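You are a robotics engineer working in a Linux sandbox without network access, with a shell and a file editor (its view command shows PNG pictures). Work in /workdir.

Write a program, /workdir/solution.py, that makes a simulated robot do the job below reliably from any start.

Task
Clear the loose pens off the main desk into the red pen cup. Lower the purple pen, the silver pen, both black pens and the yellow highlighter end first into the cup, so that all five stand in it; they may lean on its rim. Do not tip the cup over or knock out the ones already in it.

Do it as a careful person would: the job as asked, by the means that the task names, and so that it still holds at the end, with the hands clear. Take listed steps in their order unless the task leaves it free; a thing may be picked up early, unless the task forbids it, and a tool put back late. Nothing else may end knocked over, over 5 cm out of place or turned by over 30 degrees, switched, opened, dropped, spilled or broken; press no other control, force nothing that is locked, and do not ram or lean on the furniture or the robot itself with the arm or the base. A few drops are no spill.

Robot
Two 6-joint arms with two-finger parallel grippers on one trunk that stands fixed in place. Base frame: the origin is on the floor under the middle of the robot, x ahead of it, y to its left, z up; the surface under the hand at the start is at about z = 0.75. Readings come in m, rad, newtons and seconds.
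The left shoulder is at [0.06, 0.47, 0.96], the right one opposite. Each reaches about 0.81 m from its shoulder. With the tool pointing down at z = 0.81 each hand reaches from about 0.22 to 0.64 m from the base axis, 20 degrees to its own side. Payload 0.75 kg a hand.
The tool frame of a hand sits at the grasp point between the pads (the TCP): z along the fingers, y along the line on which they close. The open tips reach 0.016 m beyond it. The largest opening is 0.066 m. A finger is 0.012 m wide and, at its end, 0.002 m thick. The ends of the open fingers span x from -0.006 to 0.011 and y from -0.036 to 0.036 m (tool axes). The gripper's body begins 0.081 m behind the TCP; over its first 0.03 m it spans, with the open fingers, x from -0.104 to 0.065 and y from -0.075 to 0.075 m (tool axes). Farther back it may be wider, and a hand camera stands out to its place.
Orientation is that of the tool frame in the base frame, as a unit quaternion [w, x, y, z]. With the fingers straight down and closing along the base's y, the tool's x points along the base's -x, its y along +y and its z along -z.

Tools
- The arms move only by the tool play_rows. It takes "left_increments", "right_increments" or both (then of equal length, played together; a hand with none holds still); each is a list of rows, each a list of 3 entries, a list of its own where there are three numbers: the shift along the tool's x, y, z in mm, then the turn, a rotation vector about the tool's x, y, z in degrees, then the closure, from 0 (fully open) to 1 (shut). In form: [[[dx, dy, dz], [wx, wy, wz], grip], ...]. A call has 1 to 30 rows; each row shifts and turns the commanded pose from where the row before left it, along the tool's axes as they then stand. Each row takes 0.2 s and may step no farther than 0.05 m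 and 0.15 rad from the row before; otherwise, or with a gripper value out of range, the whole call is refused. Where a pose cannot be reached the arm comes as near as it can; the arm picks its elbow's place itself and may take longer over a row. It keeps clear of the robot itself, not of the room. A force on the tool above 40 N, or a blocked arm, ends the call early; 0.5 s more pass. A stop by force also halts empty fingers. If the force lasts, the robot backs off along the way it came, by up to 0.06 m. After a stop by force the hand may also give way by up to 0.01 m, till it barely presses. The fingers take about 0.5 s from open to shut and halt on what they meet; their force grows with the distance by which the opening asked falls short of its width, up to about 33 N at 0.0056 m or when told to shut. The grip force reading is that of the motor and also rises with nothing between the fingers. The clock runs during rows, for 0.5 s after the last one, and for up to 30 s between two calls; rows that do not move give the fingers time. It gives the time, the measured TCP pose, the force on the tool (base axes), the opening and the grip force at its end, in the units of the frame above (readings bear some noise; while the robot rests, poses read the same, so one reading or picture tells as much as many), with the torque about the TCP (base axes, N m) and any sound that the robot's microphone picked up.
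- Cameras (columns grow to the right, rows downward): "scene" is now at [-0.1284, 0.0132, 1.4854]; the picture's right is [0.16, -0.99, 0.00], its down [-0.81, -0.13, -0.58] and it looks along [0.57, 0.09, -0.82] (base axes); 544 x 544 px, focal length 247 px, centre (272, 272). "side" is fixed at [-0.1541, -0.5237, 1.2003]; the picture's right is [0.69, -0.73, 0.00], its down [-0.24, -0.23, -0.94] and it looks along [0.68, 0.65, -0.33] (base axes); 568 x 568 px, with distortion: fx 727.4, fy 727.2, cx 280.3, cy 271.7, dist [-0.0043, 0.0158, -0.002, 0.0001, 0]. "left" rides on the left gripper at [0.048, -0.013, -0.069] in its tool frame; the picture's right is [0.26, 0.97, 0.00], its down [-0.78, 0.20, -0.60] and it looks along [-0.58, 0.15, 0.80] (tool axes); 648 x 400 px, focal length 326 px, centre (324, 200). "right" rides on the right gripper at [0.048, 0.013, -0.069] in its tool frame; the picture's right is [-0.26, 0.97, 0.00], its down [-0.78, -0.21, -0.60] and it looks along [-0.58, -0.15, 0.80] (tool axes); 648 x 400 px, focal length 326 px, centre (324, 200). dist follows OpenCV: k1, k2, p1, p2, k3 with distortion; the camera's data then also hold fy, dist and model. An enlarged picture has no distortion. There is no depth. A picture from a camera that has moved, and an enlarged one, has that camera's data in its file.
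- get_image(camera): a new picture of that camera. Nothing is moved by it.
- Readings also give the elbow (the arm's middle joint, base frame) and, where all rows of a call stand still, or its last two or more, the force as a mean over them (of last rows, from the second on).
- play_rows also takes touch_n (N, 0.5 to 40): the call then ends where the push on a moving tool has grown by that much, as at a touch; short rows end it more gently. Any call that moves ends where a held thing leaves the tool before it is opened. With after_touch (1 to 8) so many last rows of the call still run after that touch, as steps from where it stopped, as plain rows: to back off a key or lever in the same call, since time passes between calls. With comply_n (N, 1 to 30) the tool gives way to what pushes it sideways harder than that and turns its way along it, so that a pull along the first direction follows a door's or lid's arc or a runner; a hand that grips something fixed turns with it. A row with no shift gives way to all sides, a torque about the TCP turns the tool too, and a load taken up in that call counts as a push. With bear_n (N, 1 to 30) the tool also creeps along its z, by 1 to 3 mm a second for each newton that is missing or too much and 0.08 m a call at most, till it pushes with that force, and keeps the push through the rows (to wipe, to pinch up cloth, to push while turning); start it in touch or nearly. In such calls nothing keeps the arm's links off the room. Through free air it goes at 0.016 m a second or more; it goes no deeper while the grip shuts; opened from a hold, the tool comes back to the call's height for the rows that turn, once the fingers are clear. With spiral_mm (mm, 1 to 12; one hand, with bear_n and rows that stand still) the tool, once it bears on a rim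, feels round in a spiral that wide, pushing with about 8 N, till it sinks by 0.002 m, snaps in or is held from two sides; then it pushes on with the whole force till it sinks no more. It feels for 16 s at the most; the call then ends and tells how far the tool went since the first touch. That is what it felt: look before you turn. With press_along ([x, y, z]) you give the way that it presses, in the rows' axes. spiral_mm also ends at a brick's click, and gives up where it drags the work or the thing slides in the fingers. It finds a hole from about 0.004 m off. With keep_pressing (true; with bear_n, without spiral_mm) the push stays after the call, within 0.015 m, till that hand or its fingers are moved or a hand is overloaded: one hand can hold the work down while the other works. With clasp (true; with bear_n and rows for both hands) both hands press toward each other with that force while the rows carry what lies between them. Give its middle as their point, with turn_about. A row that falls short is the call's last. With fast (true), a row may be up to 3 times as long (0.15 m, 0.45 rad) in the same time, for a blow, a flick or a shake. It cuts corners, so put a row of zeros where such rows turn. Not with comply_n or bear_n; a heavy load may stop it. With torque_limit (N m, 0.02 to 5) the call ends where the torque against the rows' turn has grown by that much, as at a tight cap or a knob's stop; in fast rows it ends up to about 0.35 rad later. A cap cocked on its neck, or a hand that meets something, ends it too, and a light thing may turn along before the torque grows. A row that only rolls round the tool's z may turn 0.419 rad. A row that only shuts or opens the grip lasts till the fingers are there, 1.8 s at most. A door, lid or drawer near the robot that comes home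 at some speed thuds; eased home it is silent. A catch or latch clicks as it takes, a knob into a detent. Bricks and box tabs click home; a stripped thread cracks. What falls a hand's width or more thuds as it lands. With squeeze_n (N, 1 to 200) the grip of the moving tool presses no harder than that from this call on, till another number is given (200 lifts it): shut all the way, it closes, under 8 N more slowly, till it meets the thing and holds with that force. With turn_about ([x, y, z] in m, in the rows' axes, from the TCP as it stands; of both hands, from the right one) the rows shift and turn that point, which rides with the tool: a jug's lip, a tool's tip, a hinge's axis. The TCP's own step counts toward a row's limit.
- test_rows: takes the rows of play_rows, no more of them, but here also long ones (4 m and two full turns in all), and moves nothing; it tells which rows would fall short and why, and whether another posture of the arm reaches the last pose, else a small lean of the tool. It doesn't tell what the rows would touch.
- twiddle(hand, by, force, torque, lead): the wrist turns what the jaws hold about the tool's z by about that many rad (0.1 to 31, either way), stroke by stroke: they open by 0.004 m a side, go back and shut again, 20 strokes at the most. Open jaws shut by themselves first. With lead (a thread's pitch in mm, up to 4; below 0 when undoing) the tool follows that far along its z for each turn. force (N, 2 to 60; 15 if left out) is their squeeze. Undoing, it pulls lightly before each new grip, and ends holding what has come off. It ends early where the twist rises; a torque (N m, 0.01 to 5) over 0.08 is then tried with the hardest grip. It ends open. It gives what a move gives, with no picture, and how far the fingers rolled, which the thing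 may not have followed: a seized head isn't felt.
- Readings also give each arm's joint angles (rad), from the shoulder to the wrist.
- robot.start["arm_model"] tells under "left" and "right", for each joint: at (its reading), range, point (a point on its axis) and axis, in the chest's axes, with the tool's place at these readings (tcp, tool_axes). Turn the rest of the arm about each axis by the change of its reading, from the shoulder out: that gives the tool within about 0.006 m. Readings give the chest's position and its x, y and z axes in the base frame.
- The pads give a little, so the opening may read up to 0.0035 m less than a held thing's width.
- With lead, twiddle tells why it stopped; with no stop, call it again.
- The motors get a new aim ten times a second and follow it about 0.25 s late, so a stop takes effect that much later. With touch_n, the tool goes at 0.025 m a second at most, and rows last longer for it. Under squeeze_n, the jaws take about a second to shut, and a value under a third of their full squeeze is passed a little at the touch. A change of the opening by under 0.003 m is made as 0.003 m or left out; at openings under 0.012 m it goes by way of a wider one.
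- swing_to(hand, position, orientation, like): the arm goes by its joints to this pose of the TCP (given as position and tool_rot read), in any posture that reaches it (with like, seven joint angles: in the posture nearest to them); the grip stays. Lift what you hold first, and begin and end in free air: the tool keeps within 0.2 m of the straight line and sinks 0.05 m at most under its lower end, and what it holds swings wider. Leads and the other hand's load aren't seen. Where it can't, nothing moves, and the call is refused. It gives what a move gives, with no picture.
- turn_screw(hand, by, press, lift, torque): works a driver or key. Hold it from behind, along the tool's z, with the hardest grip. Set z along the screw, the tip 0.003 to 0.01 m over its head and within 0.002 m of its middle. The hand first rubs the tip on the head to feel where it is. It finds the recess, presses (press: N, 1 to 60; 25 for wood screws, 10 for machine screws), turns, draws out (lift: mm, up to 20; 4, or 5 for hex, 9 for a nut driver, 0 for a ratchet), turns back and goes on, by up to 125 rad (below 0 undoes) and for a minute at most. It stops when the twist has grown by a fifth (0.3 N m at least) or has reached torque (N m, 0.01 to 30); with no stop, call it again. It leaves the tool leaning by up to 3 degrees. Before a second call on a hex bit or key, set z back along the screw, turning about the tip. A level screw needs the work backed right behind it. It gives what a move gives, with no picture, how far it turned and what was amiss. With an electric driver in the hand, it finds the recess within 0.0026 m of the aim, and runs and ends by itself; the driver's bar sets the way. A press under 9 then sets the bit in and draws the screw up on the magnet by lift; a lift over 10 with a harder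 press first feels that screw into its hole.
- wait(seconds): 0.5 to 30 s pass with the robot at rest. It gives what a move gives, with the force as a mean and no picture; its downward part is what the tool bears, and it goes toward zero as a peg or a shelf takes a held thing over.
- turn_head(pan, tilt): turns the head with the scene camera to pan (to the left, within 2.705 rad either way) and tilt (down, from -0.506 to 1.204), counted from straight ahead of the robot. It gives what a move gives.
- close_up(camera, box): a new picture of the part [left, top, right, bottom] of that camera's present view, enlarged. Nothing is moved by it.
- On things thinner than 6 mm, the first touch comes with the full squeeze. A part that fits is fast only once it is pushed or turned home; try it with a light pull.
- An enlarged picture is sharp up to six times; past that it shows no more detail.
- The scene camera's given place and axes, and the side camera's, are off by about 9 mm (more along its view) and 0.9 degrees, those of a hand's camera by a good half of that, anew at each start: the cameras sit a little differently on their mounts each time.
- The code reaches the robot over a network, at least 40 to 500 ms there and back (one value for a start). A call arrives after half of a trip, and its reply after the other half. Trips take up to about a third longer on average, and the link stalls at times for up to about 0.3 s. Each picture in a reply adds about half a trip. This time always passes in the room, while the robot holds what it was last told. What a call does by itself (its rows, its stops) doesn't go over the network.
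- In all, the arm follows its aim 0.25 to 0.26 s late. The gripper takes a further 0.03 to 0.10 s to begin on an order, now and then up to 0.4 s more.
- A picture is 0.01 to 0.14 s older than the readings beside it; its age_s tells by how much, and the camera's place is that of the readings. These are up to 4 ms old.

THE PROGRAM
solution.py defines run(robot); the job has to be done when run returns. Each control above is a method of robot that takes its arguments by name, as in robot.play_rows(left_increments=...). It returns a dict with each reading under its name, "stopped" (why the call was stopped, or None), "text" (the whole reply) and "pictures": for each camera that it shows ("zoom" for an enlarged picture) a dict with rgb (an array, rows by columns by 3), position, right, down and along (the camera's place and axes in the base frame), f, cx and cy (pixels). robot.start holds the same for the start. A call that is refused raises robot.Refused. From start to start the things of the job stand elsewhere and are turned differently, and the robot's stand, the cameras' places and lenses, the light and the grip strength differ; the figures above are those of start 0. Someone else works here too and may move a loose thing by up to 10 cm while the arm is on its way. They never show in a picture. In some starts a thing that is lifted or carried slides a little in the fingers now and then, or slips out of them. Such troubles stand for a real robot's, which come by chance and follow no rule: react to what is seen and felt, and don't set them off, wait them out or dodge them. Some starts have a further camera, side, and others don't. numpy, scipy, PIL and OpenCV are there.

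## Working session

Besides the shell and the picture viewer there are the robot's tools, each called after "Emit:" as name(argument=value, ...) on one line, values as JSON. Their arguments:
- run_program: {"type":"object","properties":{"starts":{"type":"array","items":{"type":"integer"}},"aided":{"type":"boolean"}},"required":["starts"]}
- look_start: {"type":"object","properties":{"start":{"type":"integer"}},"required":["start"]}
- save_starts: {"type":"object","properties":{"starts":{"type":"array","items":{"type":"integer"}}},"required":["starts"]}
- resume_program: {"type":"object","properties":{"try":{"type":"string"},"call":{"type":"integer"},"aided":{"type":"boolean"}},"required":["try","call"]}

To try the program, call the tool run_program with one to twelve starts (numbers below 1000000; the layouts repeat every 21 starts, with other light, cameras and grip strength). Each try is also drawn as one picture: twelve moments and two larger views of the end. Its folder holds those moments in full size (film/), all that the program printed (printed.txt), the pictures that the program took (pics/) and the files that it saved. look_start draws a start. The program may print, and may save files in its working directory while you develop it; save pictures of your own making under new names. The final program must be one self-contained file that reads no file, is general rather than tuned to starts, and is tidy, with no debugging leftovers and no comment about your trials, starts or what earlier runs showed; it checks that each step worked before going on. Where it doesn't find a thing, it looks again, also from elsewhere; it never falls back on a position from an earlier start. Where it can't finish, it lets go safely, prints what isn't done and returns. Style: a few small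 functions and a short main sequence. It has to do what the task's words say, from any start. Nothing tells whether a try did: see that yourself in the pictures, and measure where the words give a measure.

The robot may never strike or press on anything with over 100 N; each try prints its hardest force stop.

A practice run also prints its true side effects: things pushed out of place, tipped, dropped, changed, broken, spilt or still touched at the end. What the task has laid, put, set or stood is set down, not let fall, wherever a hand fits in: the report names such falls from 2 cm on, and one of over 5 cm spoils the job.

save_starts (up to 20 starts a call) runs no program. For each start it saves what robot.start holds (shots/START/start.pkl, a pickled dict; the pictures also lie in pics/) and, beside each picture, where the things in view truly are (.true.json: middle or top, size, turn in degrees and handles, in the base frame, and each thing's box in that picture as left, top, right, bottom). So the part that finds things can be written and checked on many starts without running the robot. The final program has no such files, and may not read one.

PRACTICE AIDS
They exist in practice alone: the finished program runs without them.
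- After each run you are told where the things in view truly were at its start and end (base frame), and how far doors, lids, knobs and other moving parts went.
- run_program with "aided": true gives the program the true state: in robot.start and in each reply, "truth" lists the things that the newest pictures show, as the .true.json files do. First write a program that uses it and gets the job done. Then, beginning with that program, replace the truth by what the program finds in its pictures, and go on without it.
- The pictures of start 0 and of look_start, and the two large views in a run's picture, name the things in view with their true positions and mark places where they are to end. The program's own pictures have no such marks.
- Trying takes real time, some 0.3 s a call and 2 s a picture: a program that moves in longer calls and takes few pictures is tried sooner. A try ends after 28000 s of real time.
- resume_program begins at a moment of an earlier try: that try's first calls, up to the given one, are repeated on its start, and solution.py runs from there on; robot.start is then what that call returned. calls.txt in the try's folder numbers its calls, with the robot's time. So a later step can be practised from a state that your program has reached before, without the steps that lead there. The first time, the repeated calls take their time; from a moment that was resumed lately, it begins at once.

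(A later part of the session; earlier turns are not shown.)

View /workdir/v/side_a.png

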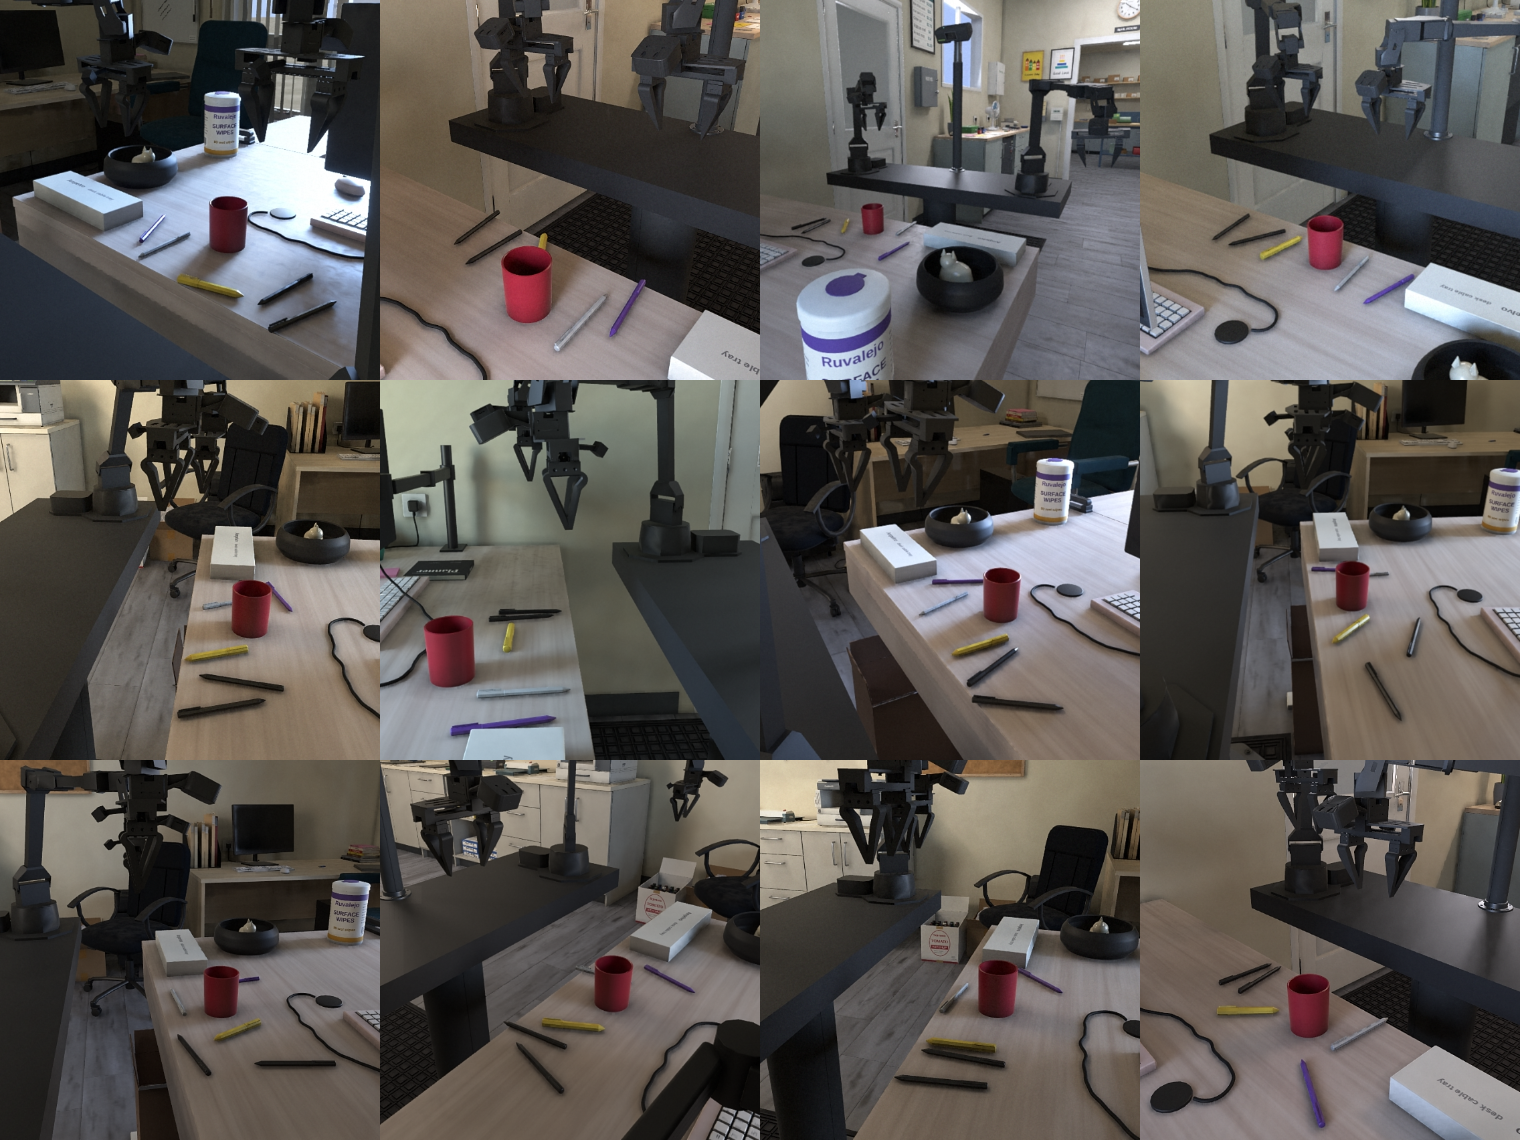

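```bash
cd /workdir; cat > /tmp/m.py <<'E'
import cv2,numpy as np
ims=[cv2.imread(f'shots/{s}/pics/000_scene.png') for s in (1,2,5,7,18,20)]
cv2.imwrite('v/a.png',np.vstack([np.hstack(ims[r*3:r*3+3]) for r in range(2)]))
ims=[cv2.imread(f'shots/{s}/pics/000_{h}.png') for s in (1,5,7) for h in ('left','right')]
cv2.imwrite('v/b.png',np.vstack([np.hstack(ims[r*2:r*2+2]) for r in range(3)]))
E
python3 /tmp/m.py
```

```text
(no output)
```

View /workdir/v/a.png

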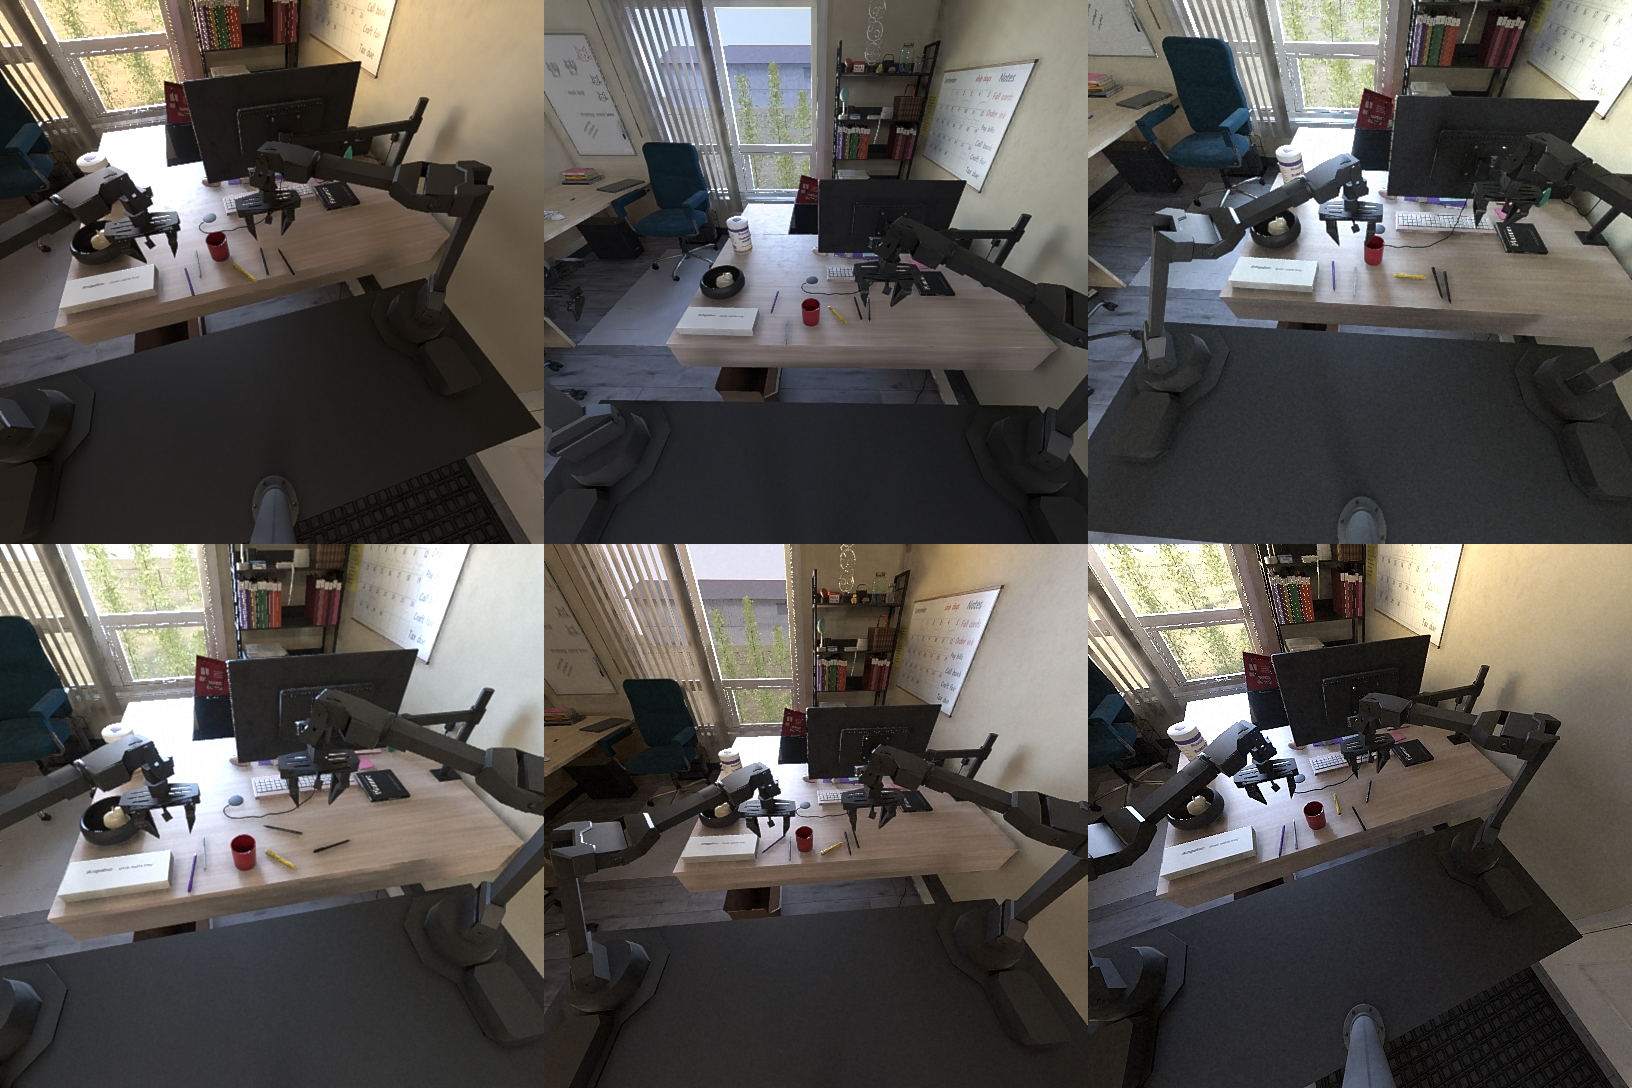

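View /workdir/v/b.png

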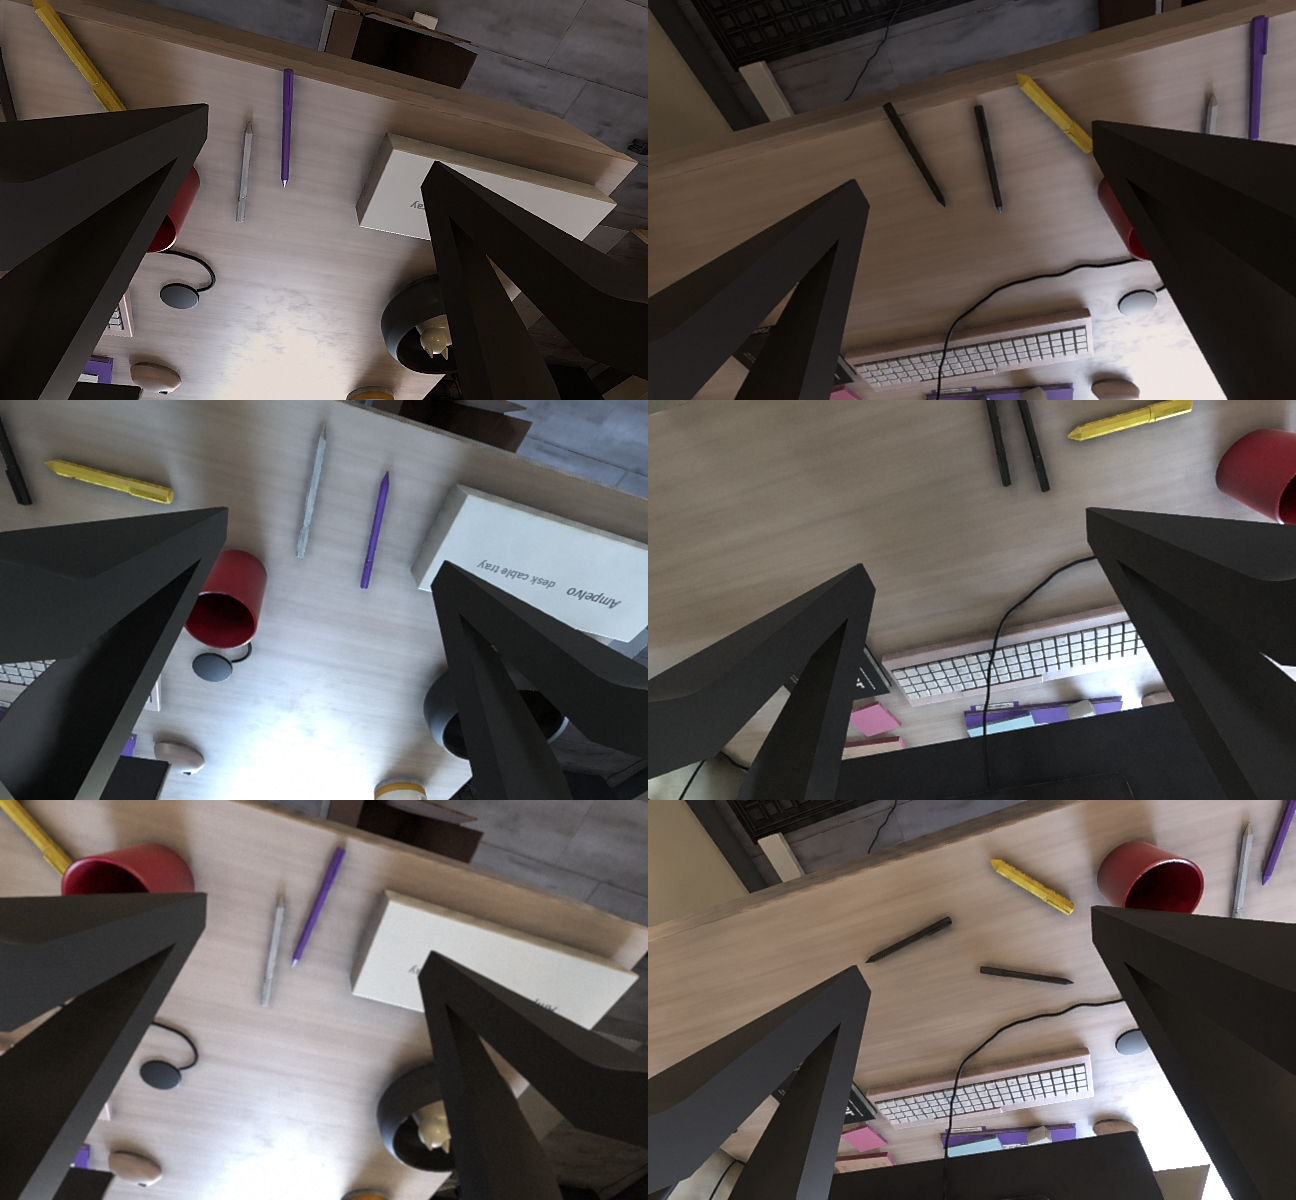

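```bash
mkdir -p /workdir/dev; cd /workdir; cat > dev/kin.py <<'E'
import numpy as np
from scipy.spatial.transform import Rotation as Rot
UPPER, FORE, HAND, CRANK = 0.3059, 0.300, 0.1997, 0.1974
SHOULDER = {"left": np.array([0.06, 0.47, 0.96]), "right": np.array([0.06, -0.47, 0.96])}
MIRROR = {"left": np.array([-1, 1, 1, -1, 1, -1.0]), "right": np.ones(6)}
LOW = np.array([-3.054, -1.815, 0.035, -3.054, -1.832, -3.054])
HIGH = np.array([3.054, 1.221, 3.106, 3.054, 2.199, 3.054])
def ry(a):
    c,s=np.cos(a),np.sin(a); return np.array([[c,0,s],[0,1,0],[-s,0,c]])
def rz(a):
    c,s=np.cos(a),np.sin(a); return np.array([[c,-s,0],[s,c,0],[0,0,1]])
def rx(a):
    c,s=np.cos(a),np.sin(a); return np.array([[1,0,0],[0,c,-s],[0,s,c]])
def fk(hand,q):
    a=q*MIRROR[hand]
    elbow=SHOULDER[hand]+rz(a[0])@ry(a[1]+CRANK)@[0,0,UPPER]
    F=rz(a[0])@ry(a[1]+a[2])
    R=F@rz(a[3])@ry(a[4])@rz(a[5])
    return elbow+F[:,2]*FORE+R[:,2]*HAND,R
def ik(hand,p,R):
    w=p-R[:,2]*HAND-SHOULDER[hand]
    d=np.linalg.norm(w)
    c=(d*d-UPPER**2-FORE**2)/(2*UPPER*FORE)
    if abs(c)>=1: return []
    bend=np.arccos(c)
    a0=np.arctan2(w[1],w[0])
    up=np.arctan2(np.hypot(w[0],w[1]),w[2])-np.arctan2(FORE*np.sin(bend),UPPER+FORE*c)
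    M=(rz(a0)@ry(up+bend)).T@R
    out=[]
    for s in (1,-1):
        a=np.array([a0,up-CRANK,bend+CRANK,np.arctan2(s*M[1,2],s*M[0,2]),s*np.arccos(np.clip(M[2,2],-1,1)),np.arctan2(s*M[2,1],-s*M[2,0])])
        out.append(a*MIRROR[hand])
    return out
def quat2R(q): return Rot.from_quat([q[1],q[2],q[3],q[0]]).as_matrix()
def R2quat(R):
    x,y,z,w=Rot.from_matrix(R).as_quat(); return [float(w),float(x),float(y),float(z)]
E
cat > /tmp/t.py <<'E'
import sys; sys.path.insert(0,'dev')
from kin import *
import pickle
np.set_printoptions(precision=4,suppress=True)
for s in (0,1,2,5):
    st=pickle.load(open(f'shots/{s}/start.pkl','rb'))
    for h in ('left','right'):
        q=np.delete(st[h+'_joint angles'],2)
        p,R=fk(h,q)
        print(h,p-st[h+'_position'],Rot.from_matrix(R.T@quat2R(st[h+'_tool_rot'])).as_rotvec(),ik(h,p,R)[0]-q)
        pic=st['pictures'][h]; R=quat2R(st[h+'_tool_rot'])
        print('   cam',R.T@(pic['position']-st[h+'_position']),R.T@pic['right'],R.T@pic['along'])
E
python3 /tmp/t.py
cat > solution.py <<E
$(cat dev/kin.py)
import time, pickle
np.set_printoptions(precision=4,suppress=True,linewidth=200)
def show(tag,r):
    print('==',tag,'pics',{k:v['rgb'].shape for k,v in r.get('pictures',{}).items()},'wall',round(time.time()%1000,1))
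    print(r['text'])
def run(robot):
    print(dir(robot))
    r=robot.close_up(camera='scene',box=[220,190,400,310]); show('zoom',r)
    print({k:v for k,v in r['pictures']['zoom'].items() if k!='rgb'}); print(r.keys())
    r=robot.close_up(camera='scene',box=[250,200,340,290]); show('zoom',r)
    r=robot.play_rows(left_increments=[[[0,0,10],[0,0,0],0.0]]*3); show('rows',r)
    r=robot.play_rows(left_increments=[[[0,0,0],[0,0,0],0.0]]*3); show('rows0',r)
    r=robot.play_rows(left_increments=[[[0,0,-10],[0,0,0],0.86]]*3); show('rows',r)
    r=robot.get_image(camera='left'); show('img',r)
    r=robot.close_up(camera='left',box=[162,50,486,250]); show('zoom',r)
    r=robot.swing_to(hand='right',position=[0.35,-0.25,0.9],orientation=[0,0,1,0]); show('swing',r)
    r=robot.wait(seconds=1); show('wait',r)
    r=robot.close_up(camera='side',box=[300,60,568,400]); show('zoom',r)
    r=robot.test_rows(right_increments=[[[-500,0,0],[0,0,0],0.0]]); show('test',r)
    r=robot.turn_head(pan=0,tilt=0.85); show('head',r)
    print(r.get('truth'))
E
```

```text
left [-0.0001 -0.0002  0.0002] [ 0.0014 -0.0008  0.    ] [ 0. -0.  0.  0. -0. -0.]
   cam [ 0.0485 -0.012  -0.069 ] [0.2563 0.9665 0.001 ] [-0.5787  0.1525  0.8011]
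right [ 0.0005  0.0002 -0.0001] [0.0012 0.0001 0.    ] [ 0.  0.  0. -0.  0.  0.]
   cam [ 0.0478  0.0122 -0.0695] [-0.255   0.9668 -0.0002] [-0.5793 -0.1527  0.8007]
left [ 0.0001 -0.0005 -0.0002] [ 0.0017 -0.0018 -0.001 ] [ 0. -0.  0.  0.  0.  0.]
   cam [ 0.0471 -0.013  -0.0692] [ 0.2548  0.9669 -0.0002] [-0.5777  0.1524  0.8019]
right [ 0.0001  0.0009 -0.0004] [-0.0009 -0.0001  0.0009] [0. 0. 0. 0. 0. 0.]
   cam [ 0.048   0.0133 -0.0695] [-0.257   0.9664  0.0016] [-0.579  -0.1552  0.8004]
left [-0.      0.0003 -0.0007] [-0.0012 -0.0016 -0.0003] [0. 0. 0. 0. 0. 0.]
   cam [ 0.0481 -0.0134 -0.0688] [0.2562 0.9666 0.0004] [-0.577   0.1526  0.8024]
right [ 0.0008 -0.0001  0.0001] [-0.0008 -0.0004  0.0017] [-0.  0.  0.  0.  0. -0.]
   cam [ 0.0471  0.0129 -0.0699] [-0.2552  0.9669 -0.0002] [-0.5769 -0.1521  0.8024]
left [ 0.     -0.0001 -0.0002] [ 0.0006 -0.0019 -0.0003] [ 0.  0.  0.  0. -0.  0.]
   cam [ 0.0485 -0.0121 -0.0689] [ 0.2563  0.9666 -0.0015] [-0.5763  0.154   0.8026]
right [0.0006 0.0001 0.0006] [ 0.0017 -0.0005  0.002 ] [ 0.  0.  0.  0. -0.  0.]
   cam [ 0.0472  0.0119 -0.0699] [-0.2554  0.9668 -0.0014] [-0.5754 -0.1509  0.8039]
```

Emit:
run_program(starts=[0], aided=true)

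```text
start 0: the program ran to its end; ended at 13 s after 12 calls; force stops 0; side effects: none; picture: runs/003_start0/film.png
truly, at the start (base frame, m): pen middle [0.49, 0.186, 0.755], turned -154.0 degrees; red pen cup top [0.543, 0.026, 0.753], turned 44.0 degrees; pen middle [0.45, 0.11, 0.755], turned 0.0 degrees; pen middle [0.478, -0.154, 0.755], turned -6.0 degrees; pen cup middle [0.543, 0.026, 0.795], turned 44.0 degrees; pen middle [0.435, -0.215, 0.755], turned 165.0 degrees; highlighter middle [0.392, -0.06, 0.757], turned 107.0 degrees; cable tray box middle [0.465, 0.398, 0.771], turned -91.0 degrees; monitor lead middle [0.715, -0.157, 0.782]
truly, at the end (base frame, m): pen middle [0.49, 0.186, 0.755], turned -154.0 degrees; red pen cup top [0.543, 0.026, 0.753], turned 44.0 degrees; pen middle [0.45, 0.11, 0.755], turned 0.0 degrees; pen middle [0.478, -0.154, 0.755], turned -6.0 degrees; pen cup middle [0.543, 0.026, 0.795], turned 44.0 degrees; pen middle [0.435, -0.215, 0.755], turned 165.0 degrees; highlighter middle [0.392, -0.06, 0.757], turned 107.0 degrees; monitor lead middle [0.715, -0.157, 0.782]; cable tray box middle [0.465, 0.398, 0.771], turned -91.0 degrees
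right_joint angles: [0.649, 0.154, 0.0, 1.941, 0.002, 1.056, 0.648]
right_elbow: [0.143, -0.407, 1.2469]
chest position: [-0.0001, 0.0, 0.96]
chest axes: [[1.0, 0.0, 0.0], [0.0, 1.0, 0.0], [0.0, 0.0, 1.0]]
head pan, tilt: [0.166, 0.956]
== zoom pics {'zoom': (568, 568, 3)} wall 564.7
1.67 times; it has an f, cx and cy of its own
== test pics {} wall 565.4
right hand would fall short: row 1 (row 1: the arm is stretched; short by 0.243 m and 0.0 rad; no clear posture reaches the last pose from here)
== head pics {} wall 566.7
t: 13.0
left_position: [0.3363, 0.1115, 1.0242]
left_tool_rot: [-0.004, 0.001, 1.0, 0.005]
left_ft_force: [-3.2, 3.6, -4.0]
left_moment: [-0.2, -0.19, 0.06]
left_finger_gap: 0.0102
left_grasp_force: 0.0
left_joint angles: [0.915, 0.339, 0.0, 1.23, 0.002, 1.588, 0.911]
left_elbow: [0.1549, 0.347, 1.223]
right_position: [0.3488, -0.2502, 0.8974]
right_tool_rot: [-0.004, -0.001, 1.0, -0.002]
right_ft_force: [0.5, 1.9, 4.1]
right_moment: [-0.25, 0.19, -0.04]
right_finger_gap: 0.066
right_grasp_force: 0.2
right_joint angles: [0.649, 0.154, 0.0, 1.943, 0.002, 1.056, 0.648]
right_elbow: [0.143, -0.407, 1.2469]
chest position: [-0.0001, 0.0, 0.96]
chest axes: [[1.0, 0.0, 0.0], [0.0, 1.0, 0.0], [0.0, 0.0, 1.0]]
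head pan, tilt: [0.002, 0.85]
[{'name': 'pen', 'centre': [0.49, 0.186, 0.755], 'size': [0.14, 0.011, 0.009], 'yaw': -154.0, 'tilt': 0, 'foot_top_z': [0.75, 0.759]}, {'name': 'red pen cup', 'top': [0.543, 0.026, 0.753], 'size': [0.048, 0.048], 'yaw': 44.0}, {'name': 'pen', 'centre': [0.45, 0.11, 0.755], 'size': [0.14, 0.011, 0.009], 'yaw': 0.0, 'tilt': 0, 'foot_top_z': [0.75, 0.759]}, {'name': 'pen', 'centre': [0.478, -0.154, 0.755], 'size': [0.14, 0.011, 0.009], 'yaw': -6.0, 'tilt': 0, 'foot_top_z': [0.75, 0.759]}, {'name': 'pen cup', 'centre': [0.543, 0.026, 0.795], 'size': [0.076, 0.074, 0.09], 'yaw': 44.0, 'tilt': 0, 'foot_top_z': [0.75, 0.84]}, {'name': 'pen', 'centre': [0.435, -0.215, 0.755], 'size': [0.14, 0.011, 0.009], 'yaw': 165.0, 'tilt': 0, 'foot_top_z': [0.75, 0.759]}, {'name': 'highlighter', 'centre': [0.392, -0.06, 0.757], 'size': [0.12, 0.015, 0.013], 'yaw': 107.0, 'tilt': 0, 'foot_top_z': [0.75, 0.763]}, {'name': 'monitor lead', 'centre': [0.715, -0.157, 0.782], 'corners': [[0.84, -0.328, 0.903], [0.712, 0.077, 0.753], [0.66, 0.055, 0.753], [0.772, -0.3, 0.795]], 'top_z': 0.929}, {'name': 'cable tray box', 'centre': [0.465, 0.398, 0.771], 'size': [0.295, 0.11, 0.042], 'yaw': -91.0, 'tilt': 0, 'foot_top_z': [0.75, 0.792]}]
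```

```bash
cd /workdir; ls -R runs/003_start0; cat runs/003_start0/calls.txt; grep -v -e '^chest' -e '^head' -e elbow -e moment runs/003_start0/printed.txt | cut -c1-400 | head -130
```

```text
runs/003_start0:
calls.txt
film
film.png
pics
printed.txt
solution.py

runs/003_start0/film:
00_0s.png
01_0s.png
02_6s.png
03_6s.png
04_6s.png
05_6s.png
06_11s.png
07_11s.png
08_11s.png
09_11s.png
10_13s.png
11_13s.png

runs/003_start0/pics:
000_left.json
000_left.png
000_right.json
000_right.png
000_scene.json
000_scene.png
000_side.json
000_side.png
001_zoom.json
001_zoom.png
002_zoom.json
002_zoom.png
007_left.json
007_left.png
008_zoom.json
008_zoom.png
011_zoom.json
011_zoom.png
1 0.2 s close_up
2 0.8 s close_up
3 2.6 s play_rows
4 4.2 s play_rows
5 5.7 s play_rows
6 6.1 s get_image
7 6.7 s close_up
8 8.6 s swing_to
9 10.5 s wait
10 10.9 s close_up
11 11.5 s test_rows
12 13.0 s turn_head
['Refused', '__class__', '__delattr__', '__dict__', '__dir__', '__doc__', '__eq__', '__firstlineno__', '__format__', '__ge__', '__getattr__', '__getattribute__', '__getstate__', '__gt__', '__hash__', '__init__', '__init_subclass__', '__le__', '__lt__', '__module__', '__ne__', '__new__', '__reduce__', '__reduce_ex__', '__repr__', '__setattr__', '__sizeof__', '__static_attributes__', '__str__', '__s
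== zoom pics {'zoom': (544, 544, 3)} wall 552.9
3.02 times; it has an f, cx and cy of its own
{'position': array([-0.1284,  0.0132,  1.4854]), 'right': array([ 0.1649, -0.9863,  0.    ]), 'down': array([-0.8062, -0.1348, -0.576 ]), 'along': array([ 0.5681,  0.095 , -0.8174]), 'f': 745.2, 'cx': 157.2, 'cy': 338.5, 'age_s': 0.119}
dict_keys(['stopped', 'text', '3.02 times; it has an f, cx and cy of its own', 'truth', 'pictures'])
== zoom pics {'zoom': (544, 544, 3)} wall 553.8
6.04 times; it has an f, cx and cy of its own
== rows pics {} wall 555.4
t: 2.6
left_position: [0.3361, 0.1108, 0.999]
left_tool_rot: [-0.003, 0.002, 1.0, 0.003]
left_ft_force: [5.2, -7.1, 6.4]
left_finger_gap: 0.066
left_grasp_force: 0.1
left_joint angles: [0.915, 0.339, 0.0, 1.316, 0.0, 1.496, 0.911]
right_position: [0.3642, -0.2061, 1.0517]
right_tool_rot: [-0.004, 0.0, 1.0, -0.004]
right_ft_force: [1.5, 0.7, 1.4]
right_finger_gap: 0.066
right_grasp_force: 0.1
right_joint angles: [0.714, 0.154, 0.0, 1.403, 0.0, 1.595, 0.714]
left joints allow a turn about the tool's z of: [3.84, -2.094]
== rows0 pics {} wall 556.9
t: 4.2
left_position: [0.336, 0.111, 0.998]
left_tool_rot: [-0.002, 0.002, 1.0, 0.004]
left_ft_force: [5.0, -5.0, 4.9]
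left_mean force: [4.67, -5.94, 5.63]
left_finger_gap: 0.066
left_grasp_force: 0.0
left_joint angles: [0.915, 0.339, 0.0, 1.318, 0.0, 1.494, 0.911]
right_position: [0.3642, -0.2061, 1.0516]
right_tool_rot: [-0.004, 0.0, 1.0, -0.004]
right_ft_force: [0.7, 0.4, 1.0]
right_mean force: [1.16, 0.52, 1.16]
right_finger_gap: 0.066
right_grasp_force: 0.0
right_joint angles: [0.714, 0.154, 0.0, 1.403, 0.0, 1.595, 0.714]
left joints allow a turn about the tool's z of: [3.84, -2.094]
== rows pics {} wall 558.4
t: 5.7
left_position: [0.3356, 0.1119, 1.0219]
left_tool_rot: [-0.006, 0.001, 1.0, 0.007]
left_ft_force: [-7.7, 9.4, -7.9]
left_finger_gap: 0.0102
left_grasp_force: 0.1
left_joint angles: [0.915, 0.339, 0.0, 1.237, 0.0, 1.585, 0.913]
right_position: [0.3642, -0.2061, 1.0515]
right_tool_rot: [-0.004, 0.0, 1.0, -0.004]
right_ft_force: [0.4, 1.0, 1.1]
right_finger_gap: 0.066
right_grasp_force: 0.1
right_joint angles: [0.714, 0.154, 0.0, 1.403, 0.0, 1.595, 0.714]
left joints allow a turn about the tool's z of: [3.84, -2.094]
== img pics {'left': (400, 648, 3)} wall 559.2
taken
== zoom pics {'zoom': (400, 648, 3)} wall 560.0
2.00 times; it has an f, cx and cy of its own
== swing pics {} wall 561.9
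t: 8.6
left_position: [0.3361, 0.1117, 1.0234]
left_tool_rot: [-0.005, 0.001, 1.0, 0.006]
left_ft_force: [-5.6, 7.8, -6.7]
left_finger_gap: 0.0102
left_grasp_force: 0.1
left_joint angles: [0.915, 0.339, 0.0, 1.234, 0.002, 1.587, 0.913]
right_position: [0.3491, -0.2496, 0.8988]
right_tool_rot: [-0.003, -0.001, 1.0, -0.002]
right_ft_force: [2.8, 3.0, 4.6]
right_finger_gap: 0.066
right_grasp_force: 0.1
right_joint angles: [0.651, 0.152, 0.0, 1.937, 0.002, 1.058, 0.648]
== wait pics {} wall 563.7
t: 10.5
left_position: [0.3362, 0.1115, 1.0238]
left_tool_rot: [-0.005, 0.001, 1.0, 0.006]
left_ft_force: [-4.2, 6.3, -5.6]
left_mean force: [-5.18, 6.52, -5.52]
left_finger_gap: 0.0102
left_grasp_force: 0.1
left_joint angles: [0.915, 0.339, 0.0, 1.232, 0.002, 1.588, 0.911]
right_position: [0.349, -0.2499, 0.8979]
right_tool_rot: [-0.004, -0.001, 1.0, -0.002]
right_ft_force: [1.3, 1.8, 5.2]
right_mean force: [1.49, 2.69, 5.05]
right_finger_gap: 0.066
right_grasp_force: 0.0
right_joint angles: [0.649, 0.154, 0.0, 1.941, 0.002, 1.056, 0.648]
== zoom pics {'zoom': (568, 568, 3)} wall 564.7
1.67 times; it has an f, cx and cy of its own
== test pics {} wall 565.4
right hand would fall short: row 1 (row 1: the arm is stretched; short by 0.243 m and 0.0 rad; no clear posture reaches the last pose from here)
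== head pics {} wall 566.7
t: 13.0
left_position: [0.3363, 0.1115, 1.0242]
left_tool_rot: [-0.004, 0.001, 1.0, 0.005]
left_ft_force: [-3.2, 3.6, -4.0]
left_finger_gap: 0.0102
left_grasp_force: 0.0
left_joint angles: [0.915, 0.339, 0.0, 1.23, 0.002, 1.588, 0.911]
right_position: [0.3488, -0.2502, 0.8974]
right_tool_rot: [-0.004, -0.001, 1.0, -0.002]
right_ft_force: [0.5, 1.9, 4.1]
right_finger_gap: 0.066
right_grasp_force: 0.2
right_joint angles: [0.649, 0.154, 0.0, 1.943, 0.002, 1.056, 0.648]
[{'name': 'pen', 'centre': [0.49, 0.186, 0.755], 'size': [0.14, 0.011, 0.009], 'yaw': -154.0, 'tilt': 0, 'foot_top_z': [0.75, 0.759]}, {'name': 'red pen cup', 'top': [0.543, 0.026, 0.753], 'size': [0.048, 0.048], 'yaw': 44.0}, {'name': 'pen', 'centre': [0.45, 0.11, 0.755], 'size': [0.14, 0.011, 0.009], 'yaw': 0.0, 'tilt': 0, 'foot_top_z': [0.75, 0.759]}, {'name': 'pen', 'centre': [0.478, -0.154, 0
```

```bash
cd /workdir; cat > dev/mont.py <<'E'
import sys,cv2,numpy as np
def mont(ims,cols,out,h=None,labels=None):
    ims=[cv2.imread(i) if isinstance(i,str) else i for i in ims]
    if h: ims=[cv2.resize(i,(int(i.shape[1]*h/i.shape[0]),h),interpolation=cv2.INTER_AREA) for i in ims]
    H=max(i.shape[0] for i in ims); W=max(i.shape[1] for i in ims)
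    rows=-(-len(ims)//cols)
    o=np.zeros((rows*H,cols*W,3),np.uint8)
    for k,i in enumerate(ims):
        r,c=divmod(k,cols); o[r*H:r*H+i.shape[0],c*W:c*W+i.shape[1]]=i
        if labels: cv2.putText(o,str(labels[k]),(c*W+4,r*H+14),0,0.5,(0,255,0),1)
    cv2.imwrite(out,o)
if __name__=='__main__':
    out,cols,h,*f=sys.argv[1:]
    mont(f,int(cols),out,int(h) or None,[x.split('/')[-1][:-4] for x in f])
E
P=runs/003_start0/pics; python3 dev/mont.py v/a.png 3 0 $P/001_zoom.png $P/002_zoom.png $P/011_zoom.png $P/007_left.png $P/008_zoom.png
```

```text
(no output)
```

View /workdir/v/a.png

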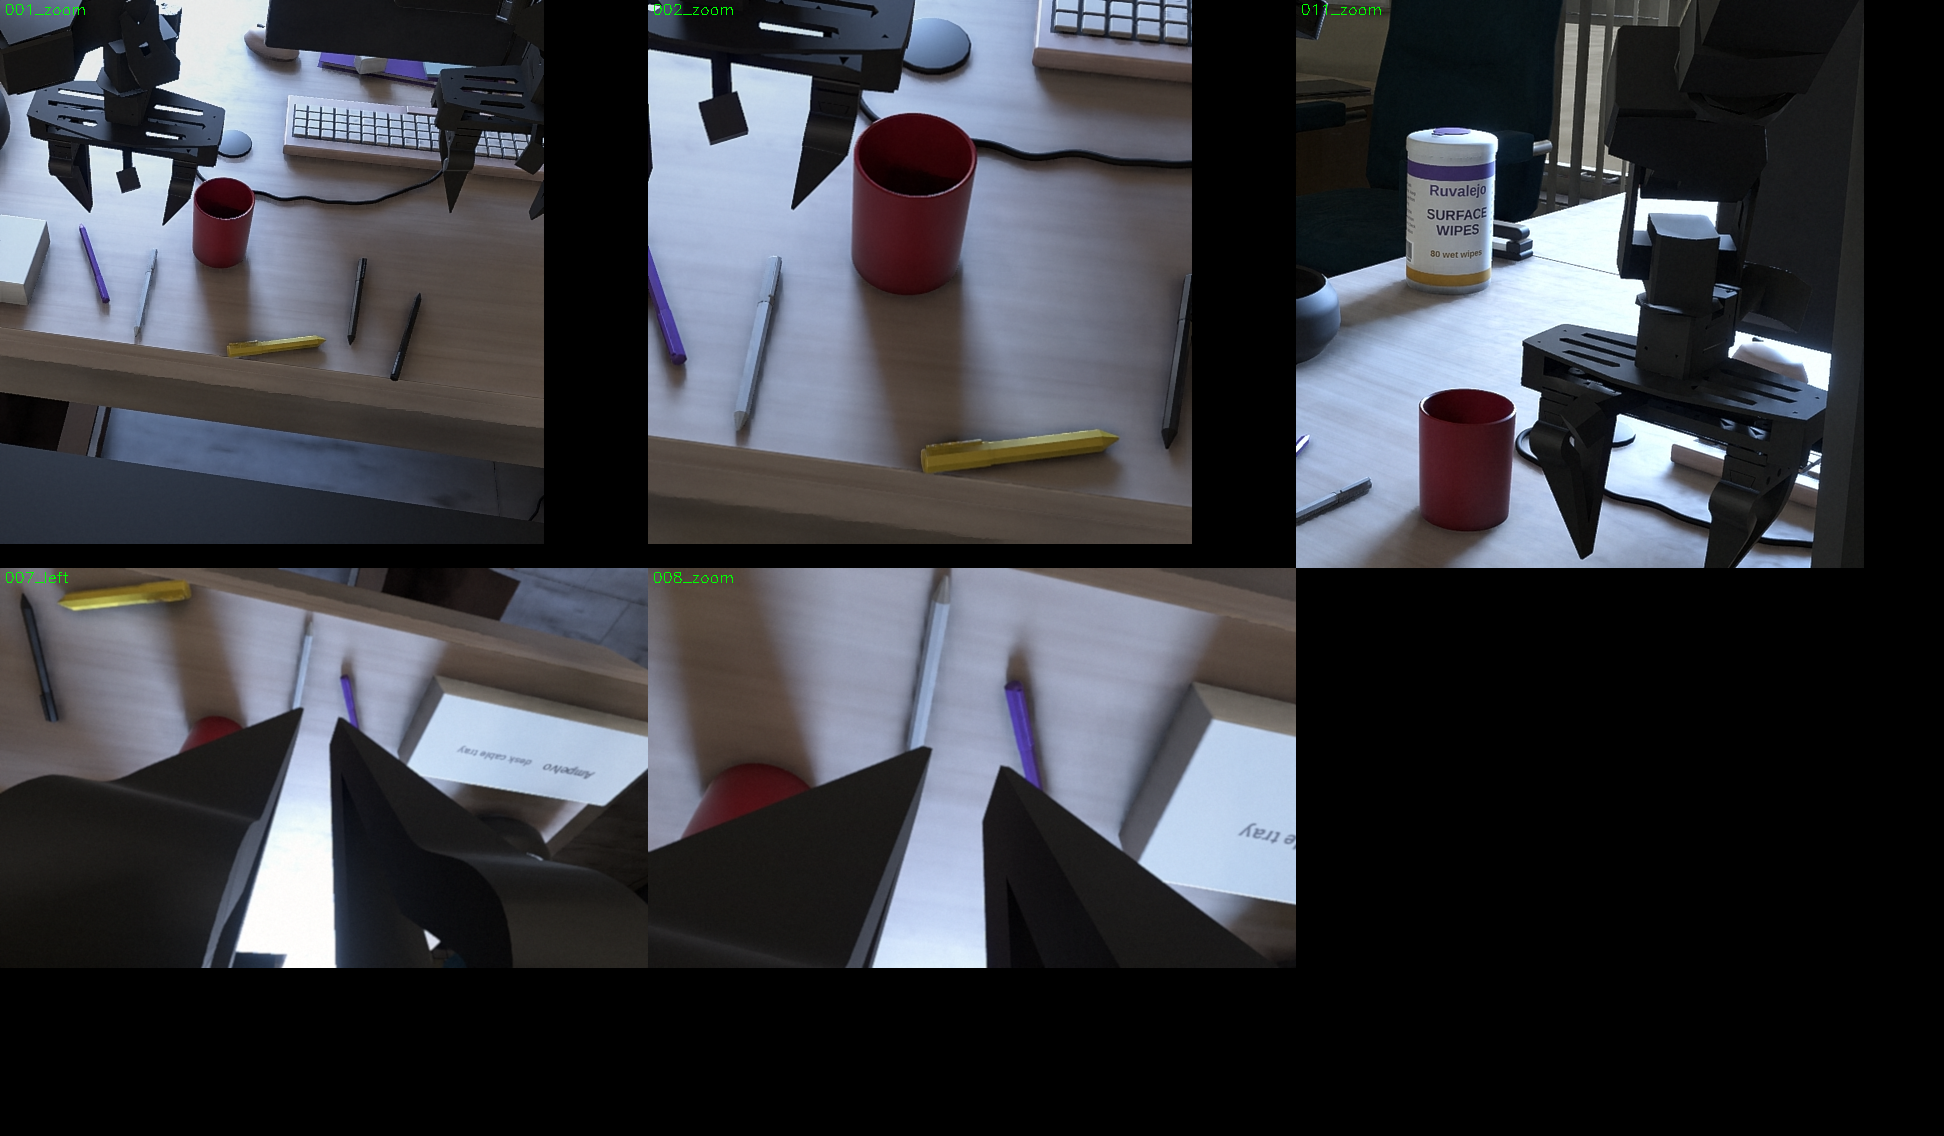

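```bash
cd /workdir; cat > dev/base.py <<'E'
import time, pickle
np.set_printoptions(precision=4,suppress=True,linewidth=200)
DOWN=np.array([0,0,-1.0])
def unit(v): return np.asarray(v,float)/np.linalg.norm(v)
class Arm:
    def __init__(s,robot,hand):
        s.robot,s.hand=robot,hand; s.take(robot.start); s.cp,s.cR=s.p.copy(),s.R.copy(); s.grip=0.0
    def take(s,r):
        h=s.hand; s.r=r
        s.p=np.array(r[h+'_position']); s.R=quat2R(r[h+'_tool_rot']); s.q=np.delete(r[h+'_joint angles'],2); s.gap=r[h+'_finger_gap']; s.f=np.array(r[h+'_ft_force'])
    def log(s,tag):
        print(f"{tag:10s} t={s.r['t']} p={s.p} err={(s.p-s.cp)*1000} rot={np.degrees(Rot.from_matrix(s.R@s.cR.T).as_rotvec()).round(1)} q={s.q.round(2)} gap={s.gap} gf={s.r[s.hand+'_grasp_force']} f={s.f} stop={s.r['stopped']}")
    def swing(s,p,R,tag='swing'):
        qs=[q for q in ik(s.hand,p,R) if np.all(q>LOW) and np.all(q<HIGH)]
        q=min(qs,key=lambda q:np.abs(q-s.q).sum())
        s.take(s.robot.swing_to(hand=s.hand,position=list(map(float,p)),orientation=R2quat(R),like=list(map(float,np.insert(q,2,0)))))
        s.cp,s.cR=np.array(p),R; s.log(tag)
    def line(s,p,R=None,grip=None,step=0.02,tag='line',hold=0,**kw):
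        R=s.cR if R is None else R
        if grip is not None: s.grip=grip
        w=Rot.from_matrix(s.cR.T@R).as_rotvec(); d=np.array(p)-s.cp
        n=max(1,int(np.ceil(max(np.linalg.norm(d)/step,np.linalg.norm(w)/0.1))))
        rows=[[((s.cR@Rot.from_rotvec(w*k/n).as_matrix()).T@d/n*1000).tolist(),np.degrees(w/n).tolist(),s.grip] for k in range(n)]
        rows+=[[[0,0,0],[0,0,0],s.grip]]*hold
        s.take(s.robot.play_rows(**{s.hand+'_increments':rows},**kw))
        s.cp,s.cR=np.array(p),R; s.log(tag)
def proj(pic,P):
    d=np.asarray(P)-pic['position']; z=d@pic['along']
    return np.stack([pic['cx']+pic['f']*(d@pic['right'])/z,pic['cy']+pic['f']*(d@pic['down'])/z],-1)
def zoom(robot,P,half=45,cam='scene'):
    u,v=proj(robot.start['pictures'][cam],P)
    return robot.close_up(camera=cam,box=[int(u-half),int(v-half),int(u+half),int(v+half)])
def held(r):
    for t in r.get('truth',[]):
        if t['name'] in('pen','highlighter') and (t['centre'][2]>0.76): print('     truth',t)
def graspR(d,alpha):
    z=DOWN*np.cos(alpha)+d*np.sin(alpha); y=np.cross(d,DOWN); x=np.cross(y,z)
    return np.column_stack([x,y,z])
E
cat > solution.py <<E
$(cat dev/kin.py dev/base.py)
def run(robot):
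    L=Arm(robot,'left'); Rr=Arm(robot,'right')
    Rr.swing(np.array([0.33,-0.35,1.0]),graspR(np.array([1.,0,0]),0))
    c=np.array([0.49,0.186,0.755]); d=np.array([np.cos(np.radians(26)),np.sin(np.radians(26)),0]); al=np.radians(25)
    R=graspR(d,al); print(R)
    g=c-d*0.045
    tcp=g-R@[0.0025,0,0.009]
    L.swing(tcp+[0,0,0.12],R); robot.get_image(camera='left')
    L.line(tcp+[0,0,0.05],grip=0.5,hold=2); robot.get_image(camera='left'); zoom(robot,g)
    L.line(tcp+[0,0,0.02],hold=2); robot.get_image(camera='left'); zoom(robot,g)
    L.line(tcp-[0,0,0.02],step=0.004,touch_n=4,tag='touch'); print(L.r['text']); robot.get_image(camera='left'); zoom(robot,g); zoom(robot,g,50,'side')
    L.line(L.cp,tag='still',hold=2)
    L.cp=L.p.copy()
    L.line(L.cp,grip=1.0,tag='shut',hold=2); robot.get_image(camera='left')
    L.line(L.cp+[0,0,0.08],tag='lift',hold=2); held(robot.get_image(camera='left')); zoom(robot,L.p); zoom(robot,L.p,100,'side')
    L.line(L.cp+[0,0,0.12],tag='lift',hold=2)
    cup=np.array([0.543,0.026,0.753]); az=np.radians(-15); u=np.array([np.cos(az),np.sin(az),0])
    lean=np.radians(10)
    R=graspR(u,np.pi/2-al-lean)@rz(np.pi)
    pd=R@[-np.cos(al),0,np.sin(al)]; print(pd)
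    tip=cup+[0,0,0.12]
    tcp=tip-pd*0.115-R@[0.0025,0,0.009]
    print(ik('left',tcp,R))
    L.swing(tcp,R); held(robot.get_image(camera='left')); zoom(robot,tip+[0,0,0.03]); zoom(robot,L.p,150,'side')
    L.line(tcp-[0,0,0.06],hold=2); held(robot.get_image(camera='left')); zoom(robot,tip-[0,0,0.03])
    L.line(tcp-[0,0,0.115],hold=2); held(robot.get_image(camera='left')); zoom(robot,tip-[0,0,0.03]); zoom(robot,L.p,150,'side')
    L.line(L.cp,grip=0.6,hold=3); held(robot.get_image(camera='left'))
    L.line(L.cp-R[:,2]*0.08,hold=1); held(robot.get_image(camera='left')); zoom(robot,tip-[0,0,0.05])
E
```

```text
(no output)
```

Emit:
run_program(starts=[0], aided=true)

```text
start 0: the program ran to its end; ended at 42 s after 37 calls; force stops 0; side effects: none; picture: runs/004_start0/film.png
truly, at the start (base frame, m): pen middle [0.49, 0.186, 0.755], turned -154.0 degrees; red pen cup top [0.543, 0.026, 0.753], turned 44.0 degrees; pen middle [0.45, 0.11, 0.755], turned 0.0 degrees; pen middle [0.478, -0.154, 0.755], turned -6.0 degrees; pen cup middle [0.543, 0.026, 0.795], turned 44.0 degrees; pen middle [0.435, -0.215, 0.755], turned 165.0 degrees; highlighter middle [0.392, -0.06, 0.757], turned 107.0 degrees; cable tray box middle [0.465, 0.398, 0.771], turned -91.0 degrees; monitor lead middle [0.715, -0.157, 0.782]
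truly, at the end (base frame, m): pen middle [0.579, 0.184, 0.755], turned -155.0 degrees; red pen cup top [0.543, 0.026, 0.753], turned 44.0 degrees; pen middle [0.45, 0.11, 0.755], turned 0.0 degrees; pen middle [0.478, -0.154, 0.755], turned -6.0 degrees; pen cup middle [0.543, 0.026, 0.795], turned 44.0 degrees; pen middle [0.435, -0.215, 0.755], turned 165.0 degrees; highlighter middle [0.392, -0.06, 0.757], turned 107.0 degrees; monitor lead middle [0.715, -0.157, 0.782]; cable tray box middle [0.465, 0.398, 0.771], turned -91.0 degrees; keyboard middle [0.805, -0.255, 0.761], turned 90.0 degrees

left_joint angles: [0.831, 0.681, 0.0, 1.604, -0.572, 0.836, 1.663]
left_elbow: [0.219, 0.2958, 1.1552]
right_position: [0.3296, -0.3496, 0.9915]
right_tool_rot: [-0.014, -0.001, 1.0, -0.008]
right_ft_force: [4.3, 0.0, 3.3]
right_moment: [-0.03, 0.35, 0.0]
right_finger_gap: 0.066
right_grasp_force: 0.0
right_joint angles: [0.422, -0.159, 0.0, 1.981, -0.003, 1.353, 0.421]
right_elbow: [0.0701, -0.4652, 1.266]
left joints allow a turn about the tool's z of: [4.712, -1.396]
chest position: [-0.0001, 0.0, 0.96]
chest axes: [[1.0, 0.0, 0.0], [0.0, 1.0, 0.0], [0.0, 0.0, 1.0]]
head pan, tilt: [0.166, 0.956]
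stopped in row 3 (left hand): the force on the tool changed by as much as was asked; the commanded pose now lies on the row's line, as far along as the tool got
still      t=15.1 p=[0.4442 0.1688 0.7776] err=[-3.9721  3.2008 33.3867] rot=[0.9 1.  0. ] q=[ 0.83  0.68  1.6  -0.57  0.84  1.66] gap=0.033 gf=0.1 f=[ 0.4  0.8 -1.9] stop=None
shut       t=16.8 p=[0.4442 0.169  0.7777] err=[0.  0.2 0.1] rot=[0.9 1.  0.1] q=[ 0.83  0.68  1.6  -0.57  0.84  1.66] gap=0.0 gf=25.4 f=[ 0.1 -0.4 -1.9] stop=None
lift       t=19.5 p=[0.4427 0.1724 0.8455] err=[ -1.5   3.6 -12.1] rot=[2.2 2.1 0.1] q=[ 0.83  0.55  1.57 -0.5   1.    1.54] gap=0.0 gf=25.3 f=[-1.3  0.9 -8.8] stop=None
lift       t=23.8 p=[0.4465 0.1684 0.9641] err=[  2.3  -0.4 -13.5] rot=[2.3 2.1 0.2] q=[ 0.83  0.42  1.36 -0.44  1.31  1.38] gap=0.0 gf=25.5 f=[ 0.5  0.3 -8.4] stop=None
[-0.1677  0.0449 -0.9848]
[array([ 0.878 ,  0.659 ,  1.1012, -0.8249,  0.7005, -2.0644]), array([ 0.878 ,  0.659 ,  1.1012,  2.3167, -0.7005,  1.0771])]
swing      t=27.4 p=[0.553  0.0271 0.9787] err=[ -0.7829   3.9893 -10.6672] rot=[0.7 1.1 0.7] q=[ 0.88  0.66  1.12 -0.83  0.7  -2.05] gap=0.0 gf=25.7 f=[-11.3  15.1  -0.5] stop=None
line       t=31.2 p=[0.5542 0.0241 0.9252] err=[ 0.4171  0.9893 -4.1672] rot=[0.3 0.3 0.4] q=[ 0.88  0.73  1.19 -0.98  0.61 -1.86] gap=0.0 gf=25.9 f=[ 2.1 -3.9  6.6] stop=None
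line       t=34.3 p=[0.5531 0.0249 0.8705] err=[-0.6829  1.7893 -3.8672] rot=[0.4 0.2 0.4] q=[ 0.88  0.81  1.23 -1.15  0.55 -1.66] gap=0.0 gf=25.5 f=[ 1.8 -2.1  5.3] stop=None
line       t=38.1 p=[0.5523 0.0241 0.8686] err=[-1.4829  0.9893 -5.7672] rot=[0.3 0.4 0.1] q=[ 0.88  0.81  1.24 -1.15  0.55 -1.66] gap=0.0261 gf=0.1 f=[-0.2  0.1  4.1] stop=None
line       t=40.8 p=[0.4894 0.0423 0.8926] err=[ -1.0836   2.2283 -27.6533] rot=[2.  1.7 0.1] q=[ 0.96  0.61  1.51 -1.21  0.59 -1.55] gap=0.0261 gf=0.0 f=[ 12.  -15.5  -7. ] stop=None
```

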